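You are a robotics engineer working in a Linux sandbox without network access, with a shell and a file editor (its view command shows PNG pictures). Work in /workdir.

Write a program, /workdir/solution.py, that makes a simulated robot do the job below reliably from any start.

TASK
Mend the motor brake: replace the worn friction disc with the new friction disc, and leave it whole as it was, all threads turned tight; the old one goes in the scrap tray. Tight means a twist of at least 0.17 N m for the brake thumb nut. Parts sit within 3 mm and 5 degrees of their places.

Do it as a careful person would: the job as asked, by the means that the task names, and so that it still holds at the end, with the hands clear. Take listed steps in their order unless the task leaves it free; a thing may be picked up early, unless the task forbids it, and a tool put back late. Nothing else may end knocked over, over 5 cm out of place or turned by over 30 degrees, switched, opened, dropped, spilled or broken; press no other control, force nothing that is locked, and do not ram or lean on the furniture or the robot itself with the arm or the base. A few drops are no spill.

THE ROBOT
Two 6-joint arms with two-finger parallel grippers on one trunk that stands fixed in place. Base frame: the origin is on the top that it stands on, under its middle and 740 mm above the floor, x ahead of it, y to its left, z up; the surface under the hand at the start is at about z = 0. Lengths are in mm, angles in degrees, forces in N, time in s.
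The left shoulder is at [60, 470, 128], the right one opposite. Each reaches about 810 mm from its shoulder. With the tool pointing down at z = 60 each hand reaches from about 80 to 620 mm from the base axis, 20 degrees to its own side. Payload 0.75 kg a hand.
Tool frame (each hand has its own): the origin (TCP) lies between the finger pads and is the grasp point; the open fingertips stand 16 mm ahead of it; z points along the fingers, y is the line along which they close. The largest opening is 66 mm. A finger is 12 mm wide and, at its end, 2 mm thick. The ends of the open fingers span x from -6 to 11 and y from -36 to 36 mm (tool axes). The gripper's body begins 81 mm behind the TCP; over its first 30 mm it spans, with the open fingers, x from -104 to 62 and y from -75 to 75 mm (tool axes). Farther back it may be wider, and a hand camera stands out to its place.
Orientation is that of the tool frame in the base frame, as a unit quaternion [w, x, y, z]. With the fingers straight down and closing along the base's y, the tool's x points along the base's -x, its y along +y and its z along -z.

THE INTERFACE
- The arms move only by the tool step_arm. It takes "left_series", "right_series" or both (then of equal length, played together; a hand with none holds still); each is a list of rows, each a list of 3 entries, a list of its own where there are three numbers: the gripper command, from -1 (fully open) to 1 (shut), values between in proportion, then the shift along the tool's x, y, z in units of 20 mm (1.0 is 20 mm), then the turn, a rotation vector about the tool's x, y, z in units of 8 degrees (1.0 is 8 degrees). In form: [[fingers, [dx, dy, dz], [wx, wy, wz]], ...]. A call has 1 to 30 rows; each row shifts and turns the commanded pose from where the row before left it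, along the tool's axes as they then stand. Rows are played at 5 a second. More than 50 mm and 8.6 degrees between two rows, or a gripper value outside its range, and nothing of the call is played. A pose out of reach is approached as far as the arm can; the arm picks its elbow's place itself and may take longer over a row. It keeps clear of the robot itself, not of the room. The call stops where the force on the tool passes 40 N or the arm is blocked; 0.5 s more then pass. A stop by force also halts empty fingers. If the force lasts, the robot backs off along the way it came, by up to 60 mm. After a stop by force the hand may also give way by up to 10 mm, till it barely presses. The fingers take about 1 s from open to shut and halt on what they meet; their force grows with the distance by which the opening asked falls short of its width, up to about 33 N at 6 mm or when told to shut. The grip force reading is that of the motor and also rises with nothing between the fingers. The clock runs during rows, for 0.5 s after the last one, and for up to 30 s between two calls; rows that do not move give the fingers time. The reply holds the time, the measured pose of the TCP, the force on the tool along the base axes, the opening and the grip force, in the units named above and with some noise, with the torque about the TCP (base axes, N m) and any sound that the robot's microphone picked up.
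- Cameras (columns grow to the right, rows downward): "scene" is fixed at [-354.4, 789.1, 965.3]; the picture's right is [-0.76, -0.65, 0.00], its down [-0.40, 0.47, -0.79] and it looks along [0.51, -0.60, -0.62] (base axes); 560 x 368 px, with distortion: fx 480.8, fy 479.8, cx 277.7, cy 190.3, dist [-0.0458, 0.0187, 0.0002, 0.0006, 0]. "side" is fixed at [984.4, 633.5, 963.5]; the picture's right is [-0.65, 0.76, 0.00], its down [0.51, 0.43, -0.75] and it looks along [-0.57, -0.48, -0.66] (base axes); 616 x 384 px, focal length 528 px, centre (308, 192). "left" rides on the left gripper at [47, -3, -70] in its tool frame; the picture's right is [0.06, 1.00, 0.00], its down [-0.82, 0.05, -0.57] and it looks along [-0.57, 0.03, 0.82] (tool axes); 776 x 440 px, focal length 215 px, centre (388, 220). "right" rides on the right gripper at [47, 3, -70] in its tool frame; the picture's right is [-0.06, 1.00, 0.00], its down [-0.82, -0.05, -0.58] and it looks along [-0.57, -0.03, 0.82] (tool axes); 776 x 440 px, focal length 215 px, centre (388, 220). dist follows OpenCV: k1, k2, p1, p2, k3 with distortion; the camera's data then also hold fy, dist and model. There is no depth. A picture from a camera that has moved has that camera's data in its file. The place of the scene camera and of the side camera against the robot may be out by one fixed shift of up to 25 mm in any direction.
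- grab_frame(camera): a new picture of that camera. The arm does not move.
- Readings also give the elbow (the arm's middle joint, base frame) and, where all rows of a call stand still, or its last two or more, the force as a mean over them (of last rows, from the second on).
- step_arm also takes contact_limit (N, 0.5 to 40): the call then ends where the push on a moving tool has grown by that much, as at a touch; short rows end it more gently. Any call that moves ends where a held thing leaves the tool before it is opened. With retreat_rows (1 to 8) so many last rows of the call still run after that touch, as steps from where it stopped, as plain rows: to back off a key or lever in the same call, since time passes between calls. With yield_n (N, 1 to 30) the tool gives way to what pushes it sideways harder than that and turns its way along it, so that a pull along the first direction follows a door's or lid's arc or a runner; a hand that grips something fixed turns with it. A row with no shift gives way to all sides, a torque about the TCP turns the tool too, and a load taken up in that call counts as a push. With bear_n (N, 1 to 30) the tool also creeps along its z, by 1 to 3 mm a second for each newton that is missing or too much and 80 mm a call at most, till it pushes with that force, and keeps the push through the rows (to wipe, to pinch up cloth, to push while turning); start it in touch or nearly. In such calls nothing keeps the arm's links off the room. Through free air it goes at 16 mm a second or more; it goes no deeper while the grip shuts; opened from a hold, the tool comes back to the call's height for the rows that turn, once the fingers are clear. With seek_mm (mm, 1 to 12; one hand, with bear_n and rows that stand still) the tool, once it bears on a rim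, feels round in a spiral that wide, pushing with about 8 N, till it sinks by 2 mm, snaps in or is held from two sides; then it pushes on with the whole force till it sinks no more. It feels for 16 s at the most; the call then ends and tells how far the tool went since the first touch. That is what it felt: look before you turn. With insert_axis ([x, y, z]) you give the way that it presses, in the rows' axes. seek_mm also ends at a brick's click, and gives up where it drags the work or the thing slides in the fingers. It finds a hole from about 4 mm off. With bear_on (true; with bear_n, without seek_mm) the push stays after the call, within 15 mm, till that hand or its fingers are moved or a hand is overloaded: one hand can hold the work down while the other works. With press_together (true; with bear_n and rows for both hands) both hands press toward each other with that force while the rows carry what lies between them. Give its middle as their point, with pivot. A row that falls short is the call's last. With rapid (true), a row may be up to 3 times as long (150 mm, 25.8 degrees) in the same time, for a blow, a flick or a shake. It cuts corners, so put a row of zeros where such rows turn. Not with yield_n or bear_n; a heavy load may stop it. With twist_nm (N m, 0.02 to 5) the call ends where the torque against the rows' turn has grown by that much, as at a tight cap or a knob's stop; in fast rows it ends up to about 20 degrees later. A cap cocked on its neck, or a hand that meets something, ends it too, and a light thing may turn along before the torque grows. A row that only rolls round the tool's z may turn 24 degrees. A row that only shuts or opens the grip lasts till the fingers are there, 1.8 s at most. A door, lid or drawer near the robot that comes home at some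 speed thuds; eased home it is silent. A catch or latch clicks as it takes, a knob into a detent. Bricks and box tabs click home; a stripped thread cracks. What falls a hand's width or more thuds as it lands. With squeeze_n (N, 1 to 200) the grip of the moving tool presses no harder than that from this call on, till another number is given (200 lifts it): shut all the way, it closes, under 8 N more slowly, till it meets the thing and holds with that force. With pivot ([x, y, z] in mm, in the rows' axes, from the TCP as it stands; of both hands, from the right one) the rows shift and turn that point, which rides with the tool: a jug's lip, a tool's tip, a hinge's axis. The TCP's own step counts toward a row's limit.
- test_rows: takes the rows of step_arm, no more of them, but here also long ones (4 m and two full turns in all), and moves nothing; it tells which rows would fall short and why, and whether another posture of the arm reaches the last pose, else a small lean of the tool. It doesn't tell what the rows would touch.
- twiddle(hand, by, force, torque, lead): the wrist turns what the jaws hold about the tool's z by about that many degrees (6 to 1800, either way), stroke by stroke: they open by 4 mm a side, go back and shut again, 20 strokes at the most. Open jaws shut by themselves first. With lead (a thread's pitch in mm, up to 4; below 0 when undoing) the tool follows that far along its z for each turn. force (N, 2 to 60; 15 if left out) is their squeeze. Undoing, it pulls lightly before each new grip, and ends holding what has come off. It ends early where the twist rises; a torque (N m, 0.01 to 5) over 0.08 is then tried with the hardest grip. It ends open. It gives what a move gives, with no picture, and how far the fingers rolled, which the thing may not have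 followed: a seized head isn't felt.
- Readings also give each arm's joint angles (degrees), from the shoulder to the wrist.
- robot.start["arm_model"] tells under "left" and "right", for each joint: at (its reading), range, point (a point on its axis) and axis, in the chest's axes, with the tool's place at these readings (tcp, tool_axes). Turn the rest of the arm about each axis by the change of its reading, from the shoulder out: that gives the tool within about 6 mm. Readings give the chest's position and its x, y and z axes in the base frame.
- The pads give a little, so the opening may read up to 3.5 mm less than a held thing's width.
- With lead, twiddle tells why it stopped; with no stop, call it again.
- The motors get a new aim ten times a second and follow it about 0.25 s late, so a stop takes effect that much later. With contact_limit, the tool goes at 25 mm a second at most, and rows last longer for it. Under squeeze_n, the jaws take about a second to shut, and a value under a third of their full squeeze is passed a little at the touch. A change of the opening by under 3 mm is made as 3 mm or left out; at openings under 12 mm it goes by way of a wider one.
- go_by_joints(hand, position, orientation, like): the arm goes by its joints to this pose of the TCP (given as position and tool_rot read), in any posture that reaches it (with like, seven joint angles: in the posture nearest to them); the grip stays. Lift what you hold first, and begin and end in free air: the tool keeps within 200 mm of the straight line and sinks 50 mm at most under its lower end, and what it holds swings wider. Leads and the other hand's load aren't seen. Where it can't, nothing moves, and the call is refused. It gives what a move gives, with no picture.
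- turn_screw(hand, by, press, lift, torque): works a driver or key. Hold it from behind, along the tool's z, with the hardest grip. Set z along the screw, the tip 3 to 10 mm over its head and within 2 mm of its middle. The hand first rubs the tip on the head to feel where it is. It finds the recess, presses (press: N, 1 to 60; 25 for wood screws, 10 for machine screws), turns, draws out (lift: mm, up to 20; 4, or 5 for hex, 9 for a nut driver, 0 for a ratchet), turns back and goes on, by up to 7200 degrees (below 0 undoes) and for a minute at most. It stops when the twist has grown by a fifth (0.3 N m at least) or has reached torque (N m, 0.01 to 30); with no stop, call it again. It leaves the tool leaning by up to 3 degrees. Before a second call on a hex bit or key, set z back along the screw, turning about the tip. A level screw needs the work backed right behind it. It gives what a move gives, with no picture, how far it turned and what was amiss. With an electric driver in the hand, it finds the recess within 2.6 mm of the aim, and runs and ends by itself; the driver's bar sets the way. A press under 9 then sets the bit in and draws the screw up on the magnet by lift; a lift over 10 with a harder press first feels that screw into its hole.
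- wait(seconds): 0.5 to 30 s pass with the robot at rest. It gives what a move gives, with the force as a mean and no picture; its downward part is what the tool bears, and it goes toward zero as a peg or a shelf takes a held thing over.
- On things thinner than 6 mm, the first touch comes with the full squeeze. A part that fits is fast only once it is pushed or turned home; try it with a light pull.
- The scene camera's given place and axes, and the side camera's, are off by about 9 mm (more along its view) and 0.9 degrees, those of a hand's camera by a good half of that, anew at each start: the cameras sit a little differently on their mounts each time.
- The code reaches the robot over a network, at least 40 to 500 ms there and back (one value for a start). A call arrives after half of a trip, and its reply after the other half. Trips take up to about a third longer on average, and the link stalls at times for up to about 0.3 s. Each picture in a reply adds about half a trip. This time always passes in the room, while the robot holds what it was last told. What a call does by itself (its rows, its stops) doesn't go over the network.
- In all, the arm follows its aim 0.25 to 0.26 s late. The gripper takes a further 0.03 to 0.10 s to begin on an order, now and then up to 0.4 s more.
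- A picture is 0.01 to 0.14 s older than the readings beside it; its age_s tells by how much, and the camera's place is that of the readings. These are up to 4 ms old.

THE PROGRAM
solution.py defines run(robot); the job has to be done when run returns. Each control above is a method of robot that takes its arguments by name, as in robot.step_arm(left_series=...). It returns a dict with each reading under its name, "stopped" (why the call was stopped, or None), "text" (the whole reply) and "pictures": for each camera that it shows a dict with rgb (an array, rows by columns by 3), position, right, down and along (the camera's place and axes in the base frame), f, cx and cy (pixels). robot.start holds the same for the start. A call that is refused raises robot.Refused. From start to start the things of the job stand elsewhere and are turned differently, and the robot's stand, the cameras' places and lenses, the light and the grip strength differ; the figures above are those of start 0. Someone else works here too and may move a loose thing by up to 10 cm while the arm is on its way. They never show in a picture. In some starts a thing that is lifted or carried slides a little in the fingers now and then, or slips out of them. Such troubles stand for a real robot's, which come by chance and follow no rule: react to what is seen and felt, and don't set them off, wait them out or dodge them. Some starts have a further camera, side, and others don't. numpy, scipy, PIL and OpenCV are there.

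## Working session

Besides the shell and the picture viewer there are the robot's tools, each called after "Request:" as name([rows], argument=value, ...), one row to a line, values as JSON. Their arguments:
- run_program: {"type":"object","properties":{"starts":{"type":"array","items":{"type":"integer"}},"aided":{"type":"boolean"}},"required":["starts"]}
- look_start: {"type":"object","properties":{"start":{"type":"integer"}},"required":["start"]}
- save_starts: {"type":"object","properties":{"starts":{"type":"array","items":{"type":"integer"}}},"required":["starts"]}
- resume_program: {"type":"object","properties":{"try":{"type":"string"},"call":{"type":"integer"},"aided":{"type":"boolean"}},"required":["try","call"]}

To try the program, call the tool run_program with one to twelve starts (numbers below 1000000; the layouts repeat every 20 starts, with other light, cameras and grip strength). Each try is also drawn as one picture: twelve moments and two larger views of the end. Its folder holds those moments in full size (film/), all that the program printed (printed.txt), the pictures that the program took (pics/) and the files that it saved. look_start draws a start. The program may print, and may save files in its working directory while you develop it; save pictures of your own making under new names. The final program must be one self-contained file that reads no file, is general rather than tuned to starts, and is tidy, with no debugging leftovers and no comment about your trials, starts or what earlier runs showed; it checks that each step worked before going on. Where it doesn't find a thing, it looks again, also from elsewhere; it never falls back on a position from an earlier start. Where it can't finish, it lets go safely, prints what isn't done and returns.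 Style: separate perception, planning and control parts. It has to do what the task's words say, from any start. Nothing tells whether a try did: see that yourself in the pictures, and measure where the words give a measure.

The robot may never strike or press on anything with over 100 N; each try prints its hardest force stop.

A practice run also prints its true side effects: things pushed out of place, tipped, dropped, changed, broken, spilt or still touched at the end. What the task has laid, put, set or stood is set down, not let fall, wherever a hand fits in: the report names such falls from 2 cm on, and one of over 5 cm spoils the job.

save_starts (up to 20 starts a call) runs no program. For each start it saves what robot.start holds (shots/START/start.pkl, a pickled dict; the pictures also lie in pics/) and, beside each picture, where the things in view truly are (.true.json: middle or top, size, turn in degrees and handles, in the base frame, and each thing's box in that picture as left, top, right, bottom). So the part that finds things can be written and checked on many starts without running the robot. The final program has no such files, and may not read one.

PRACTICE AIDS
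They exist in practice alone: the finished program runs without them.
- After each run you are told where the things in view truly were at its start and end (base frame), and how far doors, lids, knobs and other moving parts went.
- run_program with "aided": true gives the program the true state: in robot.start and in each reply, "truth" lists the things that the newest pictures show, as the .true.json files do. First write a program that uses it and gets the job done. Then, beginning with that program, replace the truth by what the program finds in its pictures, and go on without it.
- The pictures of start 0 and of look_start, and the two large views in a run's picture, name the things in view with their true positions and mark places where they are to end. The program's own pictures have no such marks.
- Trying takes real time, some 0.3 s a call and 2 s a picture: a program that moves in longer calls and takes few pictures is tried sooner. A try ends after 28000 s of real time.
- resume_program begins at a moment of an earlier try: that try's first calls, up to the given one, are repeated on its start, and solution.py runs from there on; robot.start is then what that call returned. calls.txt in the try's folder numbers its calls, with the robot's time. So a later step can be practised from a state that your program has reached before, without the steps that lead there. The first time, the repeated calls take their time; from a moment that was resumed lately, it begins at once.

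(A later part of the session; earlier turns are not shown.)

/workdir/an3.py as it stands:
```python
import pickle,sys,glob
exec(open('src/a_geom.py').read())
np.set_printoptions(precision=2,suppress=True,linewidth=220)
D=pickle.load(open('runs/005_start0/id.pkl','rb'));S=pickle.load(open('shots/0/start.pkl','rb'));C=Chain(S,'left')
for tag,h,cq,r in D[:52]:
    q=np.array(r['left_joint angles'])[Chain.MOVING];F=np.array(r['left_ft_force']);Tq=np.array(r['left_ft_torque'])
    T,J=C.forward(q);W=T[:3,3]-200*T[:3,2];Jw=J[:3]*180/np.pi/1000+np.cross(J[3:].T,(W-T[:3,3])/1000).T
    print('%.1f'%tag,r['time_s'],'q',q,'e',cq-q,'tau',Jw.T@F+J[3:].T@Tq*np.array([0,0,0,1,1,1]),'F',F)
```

```bash
cd /workdir; cat exp4.py 2>/dev/null | head -60; cat runs/005_start0/solution.py | tail -50; python3 an3.py | cut -c1-230
```

```text
def run(robot):
    L=Arm(robot,'left'); R=Arm(robot,'right')
    R.go(pose([200,-330,200]))
    out=[]
    def rec(A,tag): out.append((tag,A.h,A.cq.copy(),{k:v for k,v in A.last.items() if k not in('pictures','text','truth')}))
    for A,c,az in((L,[240,60,190],-90),(L,[160,250,70],-60)):
        A.go(pose([c[0],c[1],200],az));A.go(pose(c,az));q=A.cq.copy();sg=np.array([1,1,1,1,-1,1.])
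        def to(x,n=1):
            A.send([A.C.fk(q+sg*x)[0]]*n);rec(A,x)
        to(-1.5);to(0)
        for i in range(5):to(0)
        for x in np.arange(.1,.65,.1):to(x)
        for x in np.arange(.4,-2.1,-.2):to(x)
        for i in range(5):to(-2)
        for x in np.arange(-1.8,.7,.2):to(x)
        for i in range(2):A.take(robot.wait(seconds=10));rec(A,.6)
        to(-.2)
        for i in range(4):A.take(robot.wait(seconds=10));rec(A,-.2)
        A.snap('still')
    pickle.dump(out,open('id.pkl','wb'));dump()
        rows=[];A=s.cmd
        for B in poses:
            d=lg(inv(A)@B);rows.append([s.g,list(d[:3]/20),list(d[3:]/8)]);A=B
        for i in range(0,len(rows),30):
            s.take(s.r.step_arm(**{s.h+'_series':rows[i:i+30]},**kw))
            if s.last['stopped']: print('STOP',s.last['stopped']);break
        s.cmd=A;s.cq=s.C.ik(A,s.q)
    def go(s,T,step=25,still=1,dead=.03,tag='',**kw):
        A=s.T;d=lg(inv(A)@T);n=max(1,int(np.ceil(max(np.linalg.norm(d[:3])/step,np.linalg.norm(d[3:])/6))))
        q0=s.q.copy();q=s.q.copy();cq=s.cq.copy();anchor=q.copy();poses=[];moved=np.zeros(6,bool)
        for k in range(1,n+1):
            q=s.C.ik(between(A,T,k/n),q+s.off)-s.off
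            m=abs(q-anchor)>dead;s.dir[m]=np.sign(q-anchor)[m];anchor[m]=q[m];moved|=m
            cq=np.where(m,q+np.where(s.dir>0,s.lead[1],s.lead[-1]),cq);poses.append(s.C.fk(cq)[0])
        s.send(poses+poses[-1:]*still,**kw)
        MOV.append((s.h,tag,q0,q,s.cq.copy(),s.q.copy(),s.dir.copy(),moved,s.F.copy()))
        if not s.last['stopped']:
            for j in np.flatnonzero(moved): s.lead[s.dir[j]][j]=(s.cq-s.q)[j]
        return s.err(T)
    def err(s,T):
        A=s.T;return np.r_[A[:3,3]-T[:3,3],Rot.from_matrix(A[:3,:3]@T[:3,:3].T).as_rotvec(degrees=True)]
    def fine(s,T,tol=.3,ztol=.6,n=6,step=25):
        for i in range(n):
            e=s.go(T,step,still=2,tag='fine%d'%i);print('  fine',i,e,'F',s.F,'dir',s.dir.astype(int))
            if np.hypot(*e[:2])<tol and abs(e[2])<ztol and abs(e[3:]).max()<.5:break
    def grip(s,w,**kw):
        s.g=float(np.clip(1-w/33.,-1,1));s.send([s.cmd]*2,**kw);print('grip',s.w,s.last[s.h+'_finger_force'])
    def snap(s,tag,cam=None):
        r=s.r.grab_frame(camera=cam or s.h);p=r['pictures'][cam or s.h]
        LOG.append((tag,cam or s.h,{k:v for k,v in s.last.items() if k not in('pictures','text')},p,r.get('truth')));return p
def run(robot):
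    L=Arm(robot,'left'); R=Arm(robot,'right')
    R.go(pose([200,-330,200]))
    out=[]
    def rec(A,tag): out.append((tag,A.h,A.cq.copy(),{k:v for k,v in A.last.items() if k not in('pictures','text','truth')}))
    for A,c,az in((L,[240,60,190],-90),(L,[160,250,70],-60)):
        A.go(pose([c[0],c[1],200],az));A.go(pose(c,az));q=A.cq.copy();sg=np.array([1,1,1,1,-1,1.])
        def to(x,n=1):
            A.send([A.C.fk(q+sg*x)[0]]*n);rec(A,x)
        to(-1.5);to(0)
        for i in range(5):to(0)
        for x in np.arange(.1,.65,.1):to(x)
        for x in np.arange(.4,-2.1,-.2):to(x)
        for i in range(5):to(-2)
        for x in np.arange(-1.8,.7,.2):to(x)
        for i in range(2):A.take(robot.wait(seconds=10));rec(A,.6)
        to(-.2)
        for i in range(4):A.take(robot.wait(seconds=10));rec(A,-.2)
        A.snap('still')
    pickle.dump(out,open('id.pkl','wb'));dump()
-1.5 8.9 q [ 65.4  17.8  73.1  -1.6  89.7 -25.3] e [-0.39 -0.87 -1.01  0.18  0.51 -0.15] tau [ 0.48  2.16  1.93  0.09 -0.39  0.03] F [-2.1  2.  -6.4]
0.0 9.7 q [ 66.6  17.8  73.2  -0.4  89.1 -24.1] e [-0.09  0.63  0.39  0.48 -0.39  0.15] tau [-0.41 -1.54 -1.79 -0.07  0.29 -0.04] F [ 2.5 -3.5  5.9]
0.0 10.6 q [ 66.6  17.8  73.4  -0.3  88.9 -24.1] e [-0.09  0.63  0.19  0.38 -0.19  0.15] tau [-0.42 -1.14 -1.37 -0.07  0.34 -0.05] F [ 2.2 -2.7  4.5]
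0.0 11.5 q [ 66.6  17.8  73.5  -0.3  88.9 -24.1] e [-0.09  0.63  0.09  0.38 -0.19  0.15] tau [-0.53 -1.55 -1.55 -0.1   0.28 -0.02] F [ 2.2 -2.1  5.1]
0.0 12.4 q [ 66.6  17.8  73.5  -0.3  88.9 -24.1] e [-0.09  0.63  0.09  0.38 -0.19  0.15] tau [-0.1  -1.24 -1.24 -0.07  0.28 -0.04] F [ 1.1 -2.   4.1]
0.0 13.3 q [ 66.6  17.9  73.5  -0.3  88.9 -24.1] e [-0.09  0.53  0.09  0.38 -0.19  0.15] tau [ 0.12 -1.78 -1.48 -0.1   0.29 -0.  ] F [ 0.4 -1.6  4.9]
0.0 14.2 q [ 66.6  17.9  73.6  -0.3  88.9 -24.1] e [-0.09  0.53 -0.01  0.38 -0.19  0.15] tau [-0.36 -1.09 -1.13 -0.07  0.26 -0.04] F [ 1.6 -1.7  3.7]
0.1 15.2 q [ 66.7  17.9  73.6  -0.3  88.7 -24. ] e [-0.09  0.63  0.09  0.48 -0.09  0.15] tau [-0.01 -1.52 -1.64 -0.07  0.31 -0.04] F [ 1.4 -3.2  5.4]
0.2 16.1 q [ 66.7  17.9  73.7  -0.1  88.5 -24. ] e [0.01 0.73 0.09 0.38 0.01 0.25] tau [-0.04 -1.23 -1.56 -0.08  0.35 -0.03] F [ 1.7 -3.7  5.1]
0.3 17.0 q [ 66.7  17.9  73.9  -0.1  88.3 -24. ] e [ 0.11  0.83 -0.01  0.48  0.11  0.35] tau [-0.48 -1.48 -1.68 -0.07  0.36 -0.02] F [ 2.5 -3.1  5.5]
0.4 17.9 q [ 66.8  18.2  74.1   0.2  88.2 -23.9] e [ 0.11  0.63 -0.11  0.28  0.11  0.35] tau [ 0.24 -0.81  0.81 -0.08 -0.37 -0.03] F [-3.4  6.6 -2.4]
0.5 18.8 q [ 67.   18.3  74.1   0.2  88.2 -23.8] e [ 0.01  0.63 -0.01  0.38  0.01  0.35] tau [ 0.06 -1.71 -0.59 -0.08  0.09 -0.01] F [-1.3  2.7  2.1]
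0.6 19.7 q [ 67.1  18.3  74.1   0.2  88.2 -23.8] e [ 0.01  0.73  0.09  0.48 -0.09  0.45] tau [-0.15 -1.2  -0.84 -0.11  0.17 -0.04] F [ 0.4 -0.1  2.8]
0.4 20.6 q [ 67.1  18.3  74.1   0.2  88.2 -23.7] e [-0.19  0.53 -0.11  0.28  0.11  0.15] tau [ 0.11 -0.69  0.84 -0.05 -0.29 -0.  ] F [-3.   6.5 -2.5]
0.2 21.7 q [ 66.9  18.3  74.1   0.   88.3 -23.6] e [-0.19  0.33 -0.31  0.28  0.21 -0.15] tau [ 0.18  0.1   0.32 -0.05 -0.12  0.02] F [-0.9  1.1 -1. ]
0.0 22.6 q [ 66.6  18.3  74.1   0.   88.5 -24. ] e [-0.09  0.13 -0.51  0.08  0.21  0.05] tau [ 0.63  0.4   1.78 -0.03 -0.34  0.02] F [-4.6  7.1 -5.6]
-0.2 23.4 q [ 66.3  18.3  74.    0.   88.8 -24.1] e [ 0.01 -0.07 -0.61 -0.12  0.11 -0.05] tau [-0.03 -0.02  1.86  0.05 -0.34  0.05] F [-4.1  9.5 -5.8]
-0.4 24.3 q [ 66.3  18.3  73.9  -0.4  88.9 -24.2] e [-0.19 -0.27 -0.71  0.08  0.21 -0.15] tau [ 0.11  0.95  1.97  0.07 -0.36  0.  ] F [-3.2  6.7 -6.3]
-0.6 25.2 q [ 66.1  18.3  73.4  -0.4  89.3 -24.2] e [-0.19 -0.47 -0.41 -0.12  0.01 -0.35] tau [ 0.2   0.95  2.14  0.06 -0.34  0.07] F [-3.8  7.5 -6.9]
-0.8 26.1 q [ 65.8  18.3  73.1  -0.6  89.4 -24.5] e [-0.09 -0.67 -0.31 -0.12  0.11 -0.25] tau [ 0.4   1.84 -0.39  0.05  0.35  0.03] F [ 2.9 -8.6  1.1]
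-1.0 27.0 q [ 65.5  18.3  73.1  -0.6  89.4 -24.7] e [ 0.01 -0.87 -0.51 -0.32  0.31 -0.25] tau [ 0.32  2.01  0.66  0.06 -0.22  0.04] F [ 0.9 -3.7 -2.3]
-1.2 27.9 q [ 65.5  18.3  73.   -1.2  89.7 -24.8] e [-0.19 -1.07 -0.61  0.08  0.21 -0.35] tau [ 0.12  2.67  1.8   0.05 -0.32  0.06] F [-0.3  0.  -6. ]
-1.4 28.8 q [ 65.3  18.3  72.5  -1.2  90.2 -25. ] e [-0.19 -1.27 -0.31 -0.12 -0.09 -0.35] tau [-0.05  2.17  1.87  0.06 -0.32  0.04] F [-0.9  2.2 -6.2]
-1.6 29.7 q [ 65.   18.1  72.5  -1.4  90.2 -25.2] e [-0.09 -1.27 -0.51 -0.12  0.11 -0.35] tau [-0.05  2.69  1.04  0.04 -0.01  0.02] F [ 1.9 -3.8 -3.5]
-1.8 30.5 q [ 64.8  17.6  72.5  -1.6  90.2 -25.8] e [-0.09 -0.97 -0.71 -0.12  0.31  0.05] tau [ 0.09  2.9   1.11  0.08 -0.2   0.02] F [ 1.8 -4.3 -3.7]
-2.0 31.4 q [ 64.5  17.5  72.3  -1.8  90.5 -26.1] e [ 0.01 -1.07 -0.71 -0.12  0.21  0.15] tau [ 0.34  2.5   1.14  0.08  0.   -0.  ] F [ 0.6 -3.  -3.8]
-2.0 32.3 q [ 64.5  17.4  72.3  -1.8  90.5 -26.1] e [ 0.01 -0.97 -0.71 -0.12  0.21  0.15] tau [0.49 2.65 0.82 0.07 0.09 0.02] F [ 1.3 -5.3 -2.7]
-2.0 33.2 q [ 64.5  17.3  72.3  -1.9  90.5 -26.1] e [ 0.01 -0.87 -0.71 -0.02  0.21  0.15] tau [0.36 2.11 0.49 0.11 0.07 0.01] F [ 1.5 -5.  -1.6]
-2.0 34.2 q [ 64.5  17.3  72.2  -1.9  90.5 -26.1] e [ 0.01 -0.87 -0.61 -0.02  0.21  0.15] tau [ 0.18  1.75  1.11  0.05 -0.19 -0.  ] F [-0.2 -0.5 -3.7]
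-2.0 35.0 q [ 64.5  17.3  72.2  -1.9  90.5 -26.1] e [ 0.01 -0.87 -0.61 -0.02  0.21  0.15] tau [ 0.27  1.9   1.05  0.08 -0.14 -0.01] F [ 0.  -1.4 -3.5]
-2.0 35.9 q [ 64.5  17.3  72.2  -1.9  90.5 -26.1] e [ 0.01 -0.87 -0.61 -0.02  0.21  0.15] tau [-0.09  1.84  1.02  0.07 -0.17  0.02] F [ 0.7 -1.  -3.4]
-1.8 36.9 q [ 64.7  17.2  72.2  -1.9  90.5 -26. ] e [ 0.01 -0.57 -0.41  0.18  0.01  0.25] tau [-0.28  1.51 -0.51  0.1   0.34 -0.03] F [ 4.2 -7.4  1.8]
-1.6 37.8 q [ 64.8  17.2  72.2  -1.7  90.3 -25.9] e [ 0.11 -0.37 -0.21  0.18  0.01  0.35] tau [ 0.2   1.01 -1.31 -0.08  0.31 -0.02] F [  4.3 -10.2   4.5]
-1.4 38.7 q [ 65.   17.2  72.2  -1.7  90.2 -25.7] e [ 0.11 -0.17 -0.01  0.38 -0.09  0.35] tau [-0.11  0.29 -0.82 -0.04  0.17 -0.05] F [ 2.6 -5.   2.8]
-1.2 39.6 q [ 65.4  17.2  72.4  -1.4  89.9 -25.4] e [-0.09  0.03 -0.01  0.28  0.01  0.25] tau [ 0.35  0.21 -1.12 -0.09  0.18  0.01] F [ 2.2 -6.7  3.8]
-1.0 40.5 q [ 65.3  17.2  72.8  -1.1  89.6 -25.4] e [ 0.21  0.23 -0.21  0.18  0.11  0.45] tau [-0.02  0.06 -1.5  -0.07  0.35  0.01] F [ 3.6 -7.7  5. ]
-0.8 41.3 q [ 65.7  17.2  73.   -1.1  89.3 -25.1] e [ 0.01  0.43 -0.21  0.38  0.21  0.35] tau [-0.37 -0.66 -0.99 -0.12  0.01 -0.01] F [ 2.  -2.4  3.3]
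-0.6 42.2 q [ 65.9  17.2  73.   -0.9  89.3 -24.9] e [ 0.01  0.63 -0.01  0.38  0.01  0.35] tau [-0.25 -0.71 -1.14 -0.1   0.18 -0.03] F [ 2.  -3.1  3.8]
-0.4 43.1 q [ 66.1  17.2  73.2  -0.7  89.1 -24.3] e [ 0.01  0.83 -0.01  0.38  0.01 -0.05] tau [-0.16 -1.81 -1.93 -0.09  0.36 -0.03] F [ 1.9 -3.4  6.4]
-0.2 44.0 q [ 66.2  17.3  73.6  -0.3  88.8 -24.3] e [ 0.11  0.93 -0.21  0.18  0.11  0.15] tau [-0.62 -1.53 -0.68 -0.08 -0.06 -0.01] F [0.5 2.3 2.3]
-0.0 44.9 q [ 66.4  17.5  73.6  -0.2  88.7 -24.1] e [ 0.11  0.93 -0.01  0.28  0.01  0.15] tau [ 0.06 -1.92 -1.75 -0.09  0.33  0.01] F [ 0.9 -2.4  5.8]
0.2 45.9 q [ 66.5  17.7  73.8   0.1  88.7 -24. ] e [ 0.21  0.93 -0.01  0.18 -0.19  0.25] tau [-0.23 -1.44 -1.52 -0.06  0.32 -0.04] F [ 1.7 -2.6  5. ]
0.4 46.8 q [ 66.8  17.8  74.1   0.1  88.2 -23.7] e [ 0.11  1.03 -0.11  0.38  0.11  0.15] tau [-0.12 -1.78 -1.86 -0.06  0.31 -0.05] F [ 1.7 -3.3  6.1]
0.6 47.7 q [ 67.   18.1  74.3   0.4  88.  -23.5] e [ 0.11  0.93 -0.11  0.28  0.11  0.15] tau [-0.35 -1.65 -1.56 -0.05  0.31 -0.05] F [ 1.7 -2.   5.1]
0.6 58.4 q [ 67.1  18.2  74.6   0.4  87.9 -23.5] e [ 0.01  0.83 -0.41  0.28  0.21  0.15] tau [-0.3  -1.37 -0.67 -0.04  0.16 -0.04] F [0.1 1.5 2.3]
0.6 69.1 q [ 67.2  18.4  74.7   0.4  87.8 -23.5] e [-0.09  0.63 -0.51  0.28  0.31  0.15] tau [ 0.33 -0.82 -0.11 -0.04  0.06 -0.05] F [-1.6  1.9  0.5]
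-0.2 70.0 q [ 66.4  18.4  74.2   0.   88.6 -24.1] e [-0.09 -0.17 -0.81 -0.12  0.31 -0.05] tau [ 0.23  0.97  2.15  0.1  -0.32  0.04] F [-3.8  7.4 -6.8]
-0.2 80.7 q [ 66.3  18.3  73.8   0.   88.8 -24.2] e [ 0.01 -0.07 -0.41 -0.12  0.11  0.05] tau [-0.34  0.76  0.86  0.04 -0.19  0.02] F [-0.1  2.1 -2.8]
-0.2 91.3 q [ 66.3  18.3  73.7   0.   88.8 -24.2] e [ 0.01 -0.07 -0.31 -0.12  0.11  0.05] tau [ 0.4   0.37  0.24  0.02 -0.1   0.04] F [-0.8 -0.4 -0.8]
-0.2 102.0 q [ 66.3  18.3  73.7   0.   88.9 -24.2] e [ 0.01 -0.07 -0.31 -0.12  0.01  0.05] tau [-0.31 -0.18 -0.06  0.02 -0.06  0.03] F [0.5 0.6 0.2]
-0.2 112.7 q [ 66.3  18.3  73.7   0.   88.9 -24.2] e [ 0.01 -0.07 -0.31 -0.12  0.01  0.05] tau [ 0.13  0.9   0.35  0.01 -0.04  0.03] F [ 0.3 -1.4 -1.2]
-1.5 118.7 q [ 64.1 -13.5 135.1  -1.4  57.8   4.8] e [-0.11 -0.37 -0.48  0.08  0.11 -0.39] tau [ 0.21  1.74  1.85  0.08 -0.33  0.06] F [-0.8 -0.3 -7.2]
```

```bash
cd /workdir; sed -n 141,330p runs/009_start0/notes.txt | grep -v stroke | cut -c1-170
```

```text
251|514 pic 30 left [288.1  213.92 102.28]
251|514 find new disc 0.93 [ 10.93 -15.17   0.15   0.07  -0.04 -44.19]
253|517 pic 31 left [299.65 200.03  47.66]
253|517 find new disc 0.97 [ 0.   -0.27 -0.54  0.13 -0.01 -1.66]
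256|522 grip new disc 50.50
259|529 pic 32 left [297.98  -1.2  187.27]
259|529 held new disc 0.99 [ 0.07  0.06 -0.49  0.07  0.36  0.1 ]
259|529 look left 0.96 [-0.21 -0.09 -0.29  0.03  0.   -0.03] off [-0.51 -0.18  0.07  1.59 -0.94 -1.28] [298.86   0.31  -0.01]
261|532 pic 33 left [298.44  -2.97 162.97]
261|532 held new disc 0.97 [ 0.07  0.02 -0.09 -0.02  0.2   0.09]
261|532 look left 0.92 [ 1.06  0.59  0.28  0.04 -0.17  0.07] off [-0.58 -0.24  0.12  1.42 -0.98 -1.3 ] [298.89   0.29  -0.02]
262|534 stop 146 [-0.82 -0.39 -5.03  0.57  0.28  0.43] [ 1.3 -0.5 -1.2]
264|537 pic 34 left [298.94  -0.92  91.69]
264|537 held new disc 0.79 [ 0.05  0.01 -0.01 -0.17  0.06 -0.36]
264|537 look left 0.80 [-0.57 -0.78 -0.03 -0.04  0.15 -0.04] off [-0.54 -0.1  -0.12  1.57 -0.84 -1.32] [299.1    0.18  -0.04]
265|539 stop 72 [ 0.25 -0.43 -1.03  0.06 -0.24 -0.21] [ 1.5 -2.9 -2. ]
266|541 depth 8 [-0.19 -0.11  5.57  0.27  0.24  0.74] [ 1.2 -2.1  4.9] None
267|542 depth 2 [ 0.6   0.14  2.63  0.34 -0.29 -0.3 ] [  8.4 -18.6   0.7] None
268|544 depth -3 [ 0.43 -0.17  0.32 -0.21  0.06  0.53] [-2.4  4.2  8.7] None
269|545 depth -8 [ 0.3  -0.27  0.07 -0.25 -0.61  0.2 ] [ 0.2 -0.6 17.1] None
270|545 pic 35 left [299.32  -2.12  76.19]
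270|545 held new disc 0.79 [ 0.07 -0.04 -0.22  0.55  0.84  0.1 ]
270|545 look left 0.81 [-0.24  0.15 -0.03  0.08  0.07  0.  ] off [-0.54 -0.07 -0.16  1.6  -0.73 -1.31] [299.13   0.16  -0.04]
270|545 seated [ 0.15 -0.3   0.23  0.68  0.01  0.1 ]
275|552 pic 36 left [299.58  -1.77  97.44]
275|552 look left 0.84 [ 0.09 -0.01  0.12 -0.01 -0.02 -0.02] off [-0.54 -0.08 -0.17  1.59 -0.73 -1.33] [299.13   0.16  -0.04]
277|559 MARK disc
277|559       new friction disc [295.0, 0.0, 63.0] -150.00 0
277|559       brake armature [150.0, -120.0, 4.0] -105.00 0
277|559       brake magnet [298.0, 330.0, 13.0] -30.00 0
277|559       brake thumb nut [198.0, 299.0, 7.0] -35.00 0
277|559       brake thumb nut [165.0, -228.0, 7.0] -84.00 0
277|559       white brake fan [159.0, 159.0, 16.0] -72.00 0
277|559       worn friction disc [291.0, -246.0, 10.0] -136.00 0
277|559       scrap tray [295.0, -250.0, 18.0] -90.00 0
279|564 pic 37 right [ 156.7  -118.79   83.07]
279|564 find armature 0.81 [-0.28 -0.51 -1.14  0.03  0.01  0.21]
281|566 pic 38 right [ 155.99 -119.48   30.83]
281|566 find armature 0.81 [ 0.84 -0.21  1.13  0.18 -0.56 -0.06]
284|571 grip armature 57.50
287|578 pic 39 right [297.74   3.85 191.75]
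287|578 held armature 0.72 [-0.48  0.02 -0.2   0.7   0.41 -0.49]
287|578 look right 0.95 [ 0.14  0.28  0.31  0.12 -0.04 -0.11] off [-0.67 -0.59 -0.12  2.07 -1.16  2.57] [299.19   0.2   -0.04]
289|580 pic 40 right [299.35   2.93 163.67]
289|580 held armature 0.76 [-0.04 -0.08  0.09  0.09 -0.15  0.23]
289|580 look right 0.96 [-0.1  -0.35 -0.08 -0.06 -0.01  0.08] off [-0.66 -0.65 -0.    2.03 -1.17  2.49] [299.16   0.18  -0.05]
290|582 stop 146 [ 0.61  0.31 -5.4  -0.67  0.11 -0.11] [2.2 4.8 0.4]
292|584 pic 41 right [298.05   2.37 132.45]
292|584 held armature 0.75 [ 0.02 -0.01 -0.01 -0.13 -0.16  0.08]
292|584 look right 0.91 [-0.13  0.01  0.05  0.02  0.    0.03] off [-0.66 -0.68  0.05  2.05 -1.2   2.47] [299.16   0.18  -0.04]
293|586 stop 118 [ 0.5   0.23 -3.89 -0.2   0.1  -0.19] [ 4.7  7.1 -0.2]
295|588 pic 42 right [298.74   0.6  104.09]
295|588 held armature 0.61 [ 0.72 -0.03 -0.83 -0.26  0.7   0.12]
295|588 look right 0.78 [-0.13  0.25  0.3   0.05  0.    0.06] off [-0.64 -0.69 -0.01  2.07 -1.19  2.42] [299.19   0.2   -0.04]
296|591 stop 80 [-0.61 -0.06 -0.22  0.06  0.07  0.  ] [ 2.9  6.8 -0.6]
297|592 depth 8 [-0.14 -0.58  2.31 -0.52  0.19 -0.06] [-1.2 -3.2  1.3] None
298|594 depth 2 [-0.34 -0.36  2.24 -0.04 -0.07  0.26] [ 8.9 15.7 -1.6] None
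299|595 depth -3 [ 0.08 -0.11  0.75  0.   -0.04 -0.31] [ 2.1  0.8 13.5] None
300|597 depth -8 [ 0.2   0.03  0.69  0.32 -0.05 -0.19] [ 3.4  3.1 20.7] None
301|597 pic 43 right [299.3    2.76  85.1 ]
301|597 held armature 0.47 [-0.61 -0.23  0.37  0.88 -0.88  0.27]
301|597 look right 0.77 [-0.56  0.01 -0.34 -0.03  0.08  0.05] off [-0.61 -0.68  0.04  2.13 -1.18  2.4 ] [299.16   0.18  -0.05]
301|597 seated [-0.33  0.06  0.35  0.28  0.03 -0.13]
306|602 pic 44 right [299.07   4.02 110.03]
306|602 look right 0.78 [ 0.27 -0.05  0.01  0.04 -0.01 -0.01] off [-0.64 -0.69  0.07  2.13 -1.22  2.38] [299.12   0.16  -0.06]
308|609 MARK armature
308|609       new friction disc [295.0, 0.0, 63.0] -150.00 0
308|609       brake armature [295.0, 0.0, 71.0] -90.00 0
308|609       brake magnet [298.0, 330.0, 13.0] -30.00 0
308|609       brake thumb nut [198.0, 299.0, 7.0] -35.00 0
308|609       brake thumb nut [165.0, -228.0, 7.0] -84.00 0
308|609       white brake fan [159.0, 159.0, 16.0] -72.00 0
308|609       worn friction disc [291.0, -246.0, 10.0] -136.00 0
308|609       scrap tray [295.0, -250.0, 18.0] -90.00 0
310|612 pic 45 left [303.58 327.84  95.94]
310|612 find magnet 0.99 [ 0.55  0.19 -0.34 -0.05 -0.22 -0.13]
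312|614 pic 46 left [303.52 328.26  52.19]
312|614 find magnet 0.92 [-0.09 -0.21  0.64 -0.04  0.06  0.11]
316|621 grip magnet 57.60
319|629 pic 47 left [298.63  -1.59 196.33]
319|629 held magnet 0.98 [-0.2   0.15 -0.35  0.06  0.2  -0.1 ]
319|629 look left 0.95 [ 0.13 -0.32 -0.07 -0.09 -0.01  0.  ] off [-0.55 -0.07 -0.18  1.62 -0.82 -1.34] [299.13   0.15  -0.06]
321|631 pic 48 left [297.92  -3.6  170.33]
321|631 held magnet 0.98 [-0.    0.01 -0.01  0.   -0.   -0.02]
321|631 look left 0.94 [ 0.09  0.3   0.07  0.04 -0.01  0.01] off [-0.56 -0.11 -0.12  1.59 -0.81 -1.35] [299.13   0.15  -0.05]
322|633 stop 146 [  0.    -1.73 -11.89   1.07   0.24   0.14] [  9.3 -19.    1.6]
324|635 pic 49 left [298.39  -1.68 149.04]
324|635 held magnet 0.97 [ 0.   -0.01  0.01  0.01  0.    0.01]
324|635 look left 0.95 [ 0.2   0.09  0.03  0.   -0.04 -0.02] off [-0.57 -0.12 -0.11  1.55 -0.82 -1.38] [299.14   0.15  -0.06]
325|637 stop 118 [-1.13 -0.87  0.83  0.02  0.01 -0.07] [ 3.1 -6.2 -1.6]
326|639 depth 36 [ 0.1  -0.42 36.6   0.07 -0.17 -0.31] [  9.5 -22.1   0.5] None
327|640 depth 30 [-0.27  0.35 30.24 -0.03  0.09  0.56] [  9.  -16.4  -2.6] None
328|642 depth 20 [ 0.51  0.33 13.22  0.98 -0.16 -0.27] [-1.4  1.1 -0.3] None
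329|644 depth 10 [ 0.35 -0.11  8.54  0.08  0.17  0.53] [ 12.1 -21.4  -1.6] None
330|646 depth 2 [ 0.37  0.39  1.66  0.29 -0.59 -0.28] [ 10.  -20.1  -1.9] None
331|647 depth -3 [-0.11  0.15  0.32 -0.04  0.09 -0.2 ] [-0.3  3.6 10.4] None
332|649 depth -8 [-0.05 -0.31  0.18 -0.01 -0.46  0.4 ] [ 2.9 -7.  18.7] None
333|649 pic 50 left [299.05  -2.39 103.17]
333|649 held magnet 0.75 [ 0.19 -0.1  -0.16  0.29  0.41  0.18]
333|649 look left 0.81 [-0.46 -0.1  -0.49  0.01  0.04 -0.05] off [-0.53 -0.11 -0.02  1.58 -0.89 -1.4 ] [299.12   0.16  -0.05]
333|649 seated [-0.45 -0.42 -0.16  0.41 -0.13  0.17]
338|655 pic 51 left [298.74  -2.31 131.14]
338|655 look left 0.83 [ 0.34  0.03  0.36 -0.05  0.04  0.02] off [-0.59 -0.11 -0.09  1.64 -0.85 -1.43] [299.11   0.16  -0.04]
338|655 MARK magnet
338|655       new friction disc [295.0, 0.0, 63.0] -150.00 0
338|655       brake armature [295.0, 0.0, 71.0] -90.00 0
338|655       brake magnet [295.0, 0.0, 89.0] -90.00 0
338|655       brake thumb nut [198.0, 299.0, 7.0] -35.00 0
338|655       brake thumb nut [165.0, -228.0, 7.0] -84.00 0
338|655       white brake fan [159.0, 159.0, 16.0] -72.00 0
338|655       worn friction disc [291.0, -246.0, 10.0] -136.00 0
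338|655       scrap tray [295.0, -250.0, 18.0] -90.00 0
340|660 pic 52 left [201.52 298.9   93.28]
340|660 find thumb nut 0.92 [ 1.12  1.24  2.17 -0.02 -0.03 -0.  ]
342|662 pic 53 left [201.32 298.75  44.71]
342|662 find thumb nut 1.00 [ 0.02 -0.28 -1.94  0.02 -0.02 -0.  ]
346|668 grip thumb nut 22.40
349|676 pic 54 left [298.47  41.53 189.84]
349|676 held thumb nut 1.00 [-0.16  0.08  1.03 -0.02  0.4  -0.  ]
349|676 look left 0.87 [ 0.36  0.15  0.3  -0.01 -0.06  0.18] off [-0.62 -0.13 -0.12  1.6  -0.85 -1.29] [299.11   0.16  -0.04]
351|680 pic 55 left [299.06  41.05 141.95]
351|680 held thumb nut 0.97 [ 0.23  0.04 -0.4  -0.06  0.16 -0.  ]
351|680 look left 0.85 [-0.51  0.05 -0.13  0.03  0.03 -0.06] off [-0.57 -0.16 -0.04  1.61 -0.85 -1.3 ] [299.07   0.18  -0.04]
352|682 stop 118 [ 0.86  0.25 -2.63  0.54  0.12  0.09] [ 3.2 -5.9  2.1]
353|683 depth 10 [ 0.68  0.45 13.34 -0.11 -0.03 -0.21] [  6.3 -11.    7.4] None
354|685 depth 5 [-0.1   0.21  7.15 -0.05  0.34  0.53] [ 2.8 -1.2 15.7] None
355|686 depth 0 [-0.2   0.21  7.12 -0.16 -0.29 -0.31] [-1.  -0.5 19.6] None
356|688 depth -4 [-0.21  0.31  6.89 -0.71 -0.48  0.55] [ 0.7 -1.2 22.6] None
357|688 pic 56 left [298.92  41.56 130.73]
357|688 held thumb nut 0.84 [-0.4  -0.05  1.98 -0.01  0.81 -0.01]
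357|688 look left 0.82 [ 0.11 -0.2   0.02 -0.04 -0.02 -0.03] off [-0.57 -0.15 -0.07  1.6  -0.89 -1.33] [299.09   0.17  -0.04]
357|688 seated [-0.19 -0.63  4.94  0.06 -0.5   0.51]
362|695 pic 57 left [300.07  40.72 148.33]
362|695 look left 0.84 [ 0.07  0.16  0.19 -0.02  0.01 -0.02] off [-0.6  -0.18 -0.04  1.63 -0.88 -1.38] [299.09   0.17  -0.04]
362|695 MARK nut on
362|695       new friction disc [295.0, 0.0, 63.0] -150.00 0
362|695       brake armature [295.0, 0.0, 71.0] -90.00 0
362|695       brake magnet [295.0, 0.0, 89.0] -90.00 0
362|695       brake thumb nut [295.0, 41.0, 115.0] -74.00 0
362|695       brake thumb nut [165.0, -228.0, 7.0] -84.00 0
362|695       white brake fan [159.0, 159.0, 16.0] -72.00 0
362|695       worn friction disc [291.0, -246.0, 10.0] -136.00 0
362|695       scrap tray [295.0, -250.0, 18.0] -90.00 0
364|697 pic 58 left [300.77  42.44 181.82]
364|697 look left 0.85 [ 0.12  0.08  0.02 -0.02  0.01  0.01] off [-0.62 -0.2  -0.03  1.65 -0.9  -1.4 ] [299.1    0.17  -0.05]
366|699 pic 59 left [298.54  40.74 140.18]
366|699 look left 0.86 [-0.08  0.22 -0.14  0.02  0.03  0.01] off [-0.63 -0.22  0.04  1.67 -0.91 -1.4 ] [299.07   0.18  -0.05]
435|880 MARK nut
435|880       new friction disc [295.0, 0.0, 63.0] -150.00 0
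435|880       brake armature [295.0, 0.0, 71.0] -90.00 0
435|880       brake magnet [295.0, 0.0, 89.0] -90.00 0
435|880       brake thumb nut [295.0, 41.0, 109.0] -132.00 0
435|880       brake thumb nut [165.0, -228.0, 7.0] -84.00 0
435|880       white brake fan [159.0, 159.0, 16.0] -72.00 0
435|880       worn friction disc [291.0, -246.0, 10.0] -136.00 0
435|880       scrap tray [295.0, -250.0, 18.0] -90.00 0
437|884 pic 60 right [ 170.09 -229.88   92.45]
437|884 find thumb nut 0.95 [-0.14  1.47 -1.58 -0.04 -0.03 -0.  ]
439|887 pic 61 right [ 170.43 -228.67   39.44]
439|887 find thumb nut 0.89 [ 0.7   0.08 -0.33 -0.04 -0.02 -0.  ]
442|892 grip thumb nut 22.40
445|899 pic 62 right [298.25 -41.21 188.79]
445|899 held thumb nut 1.00 [ 1.29 -0.01 -1.69 -0.12 -0.09 -0.  ]
445|899 look right 0.85 [ 0.68 -0.29 -0.19 -0.12 -0.17 -0.09] off [-0.63 -0.65  0.04  1.93 -1.21  2.45] [299.07   0.18  -0.05]
447|903 pic 63 right [299.98 -40.01 138.55]
447|903 held thumb nut 0.97 [ 0.55  0.04 -0.89 -0.   -0.05  0.  ]
```

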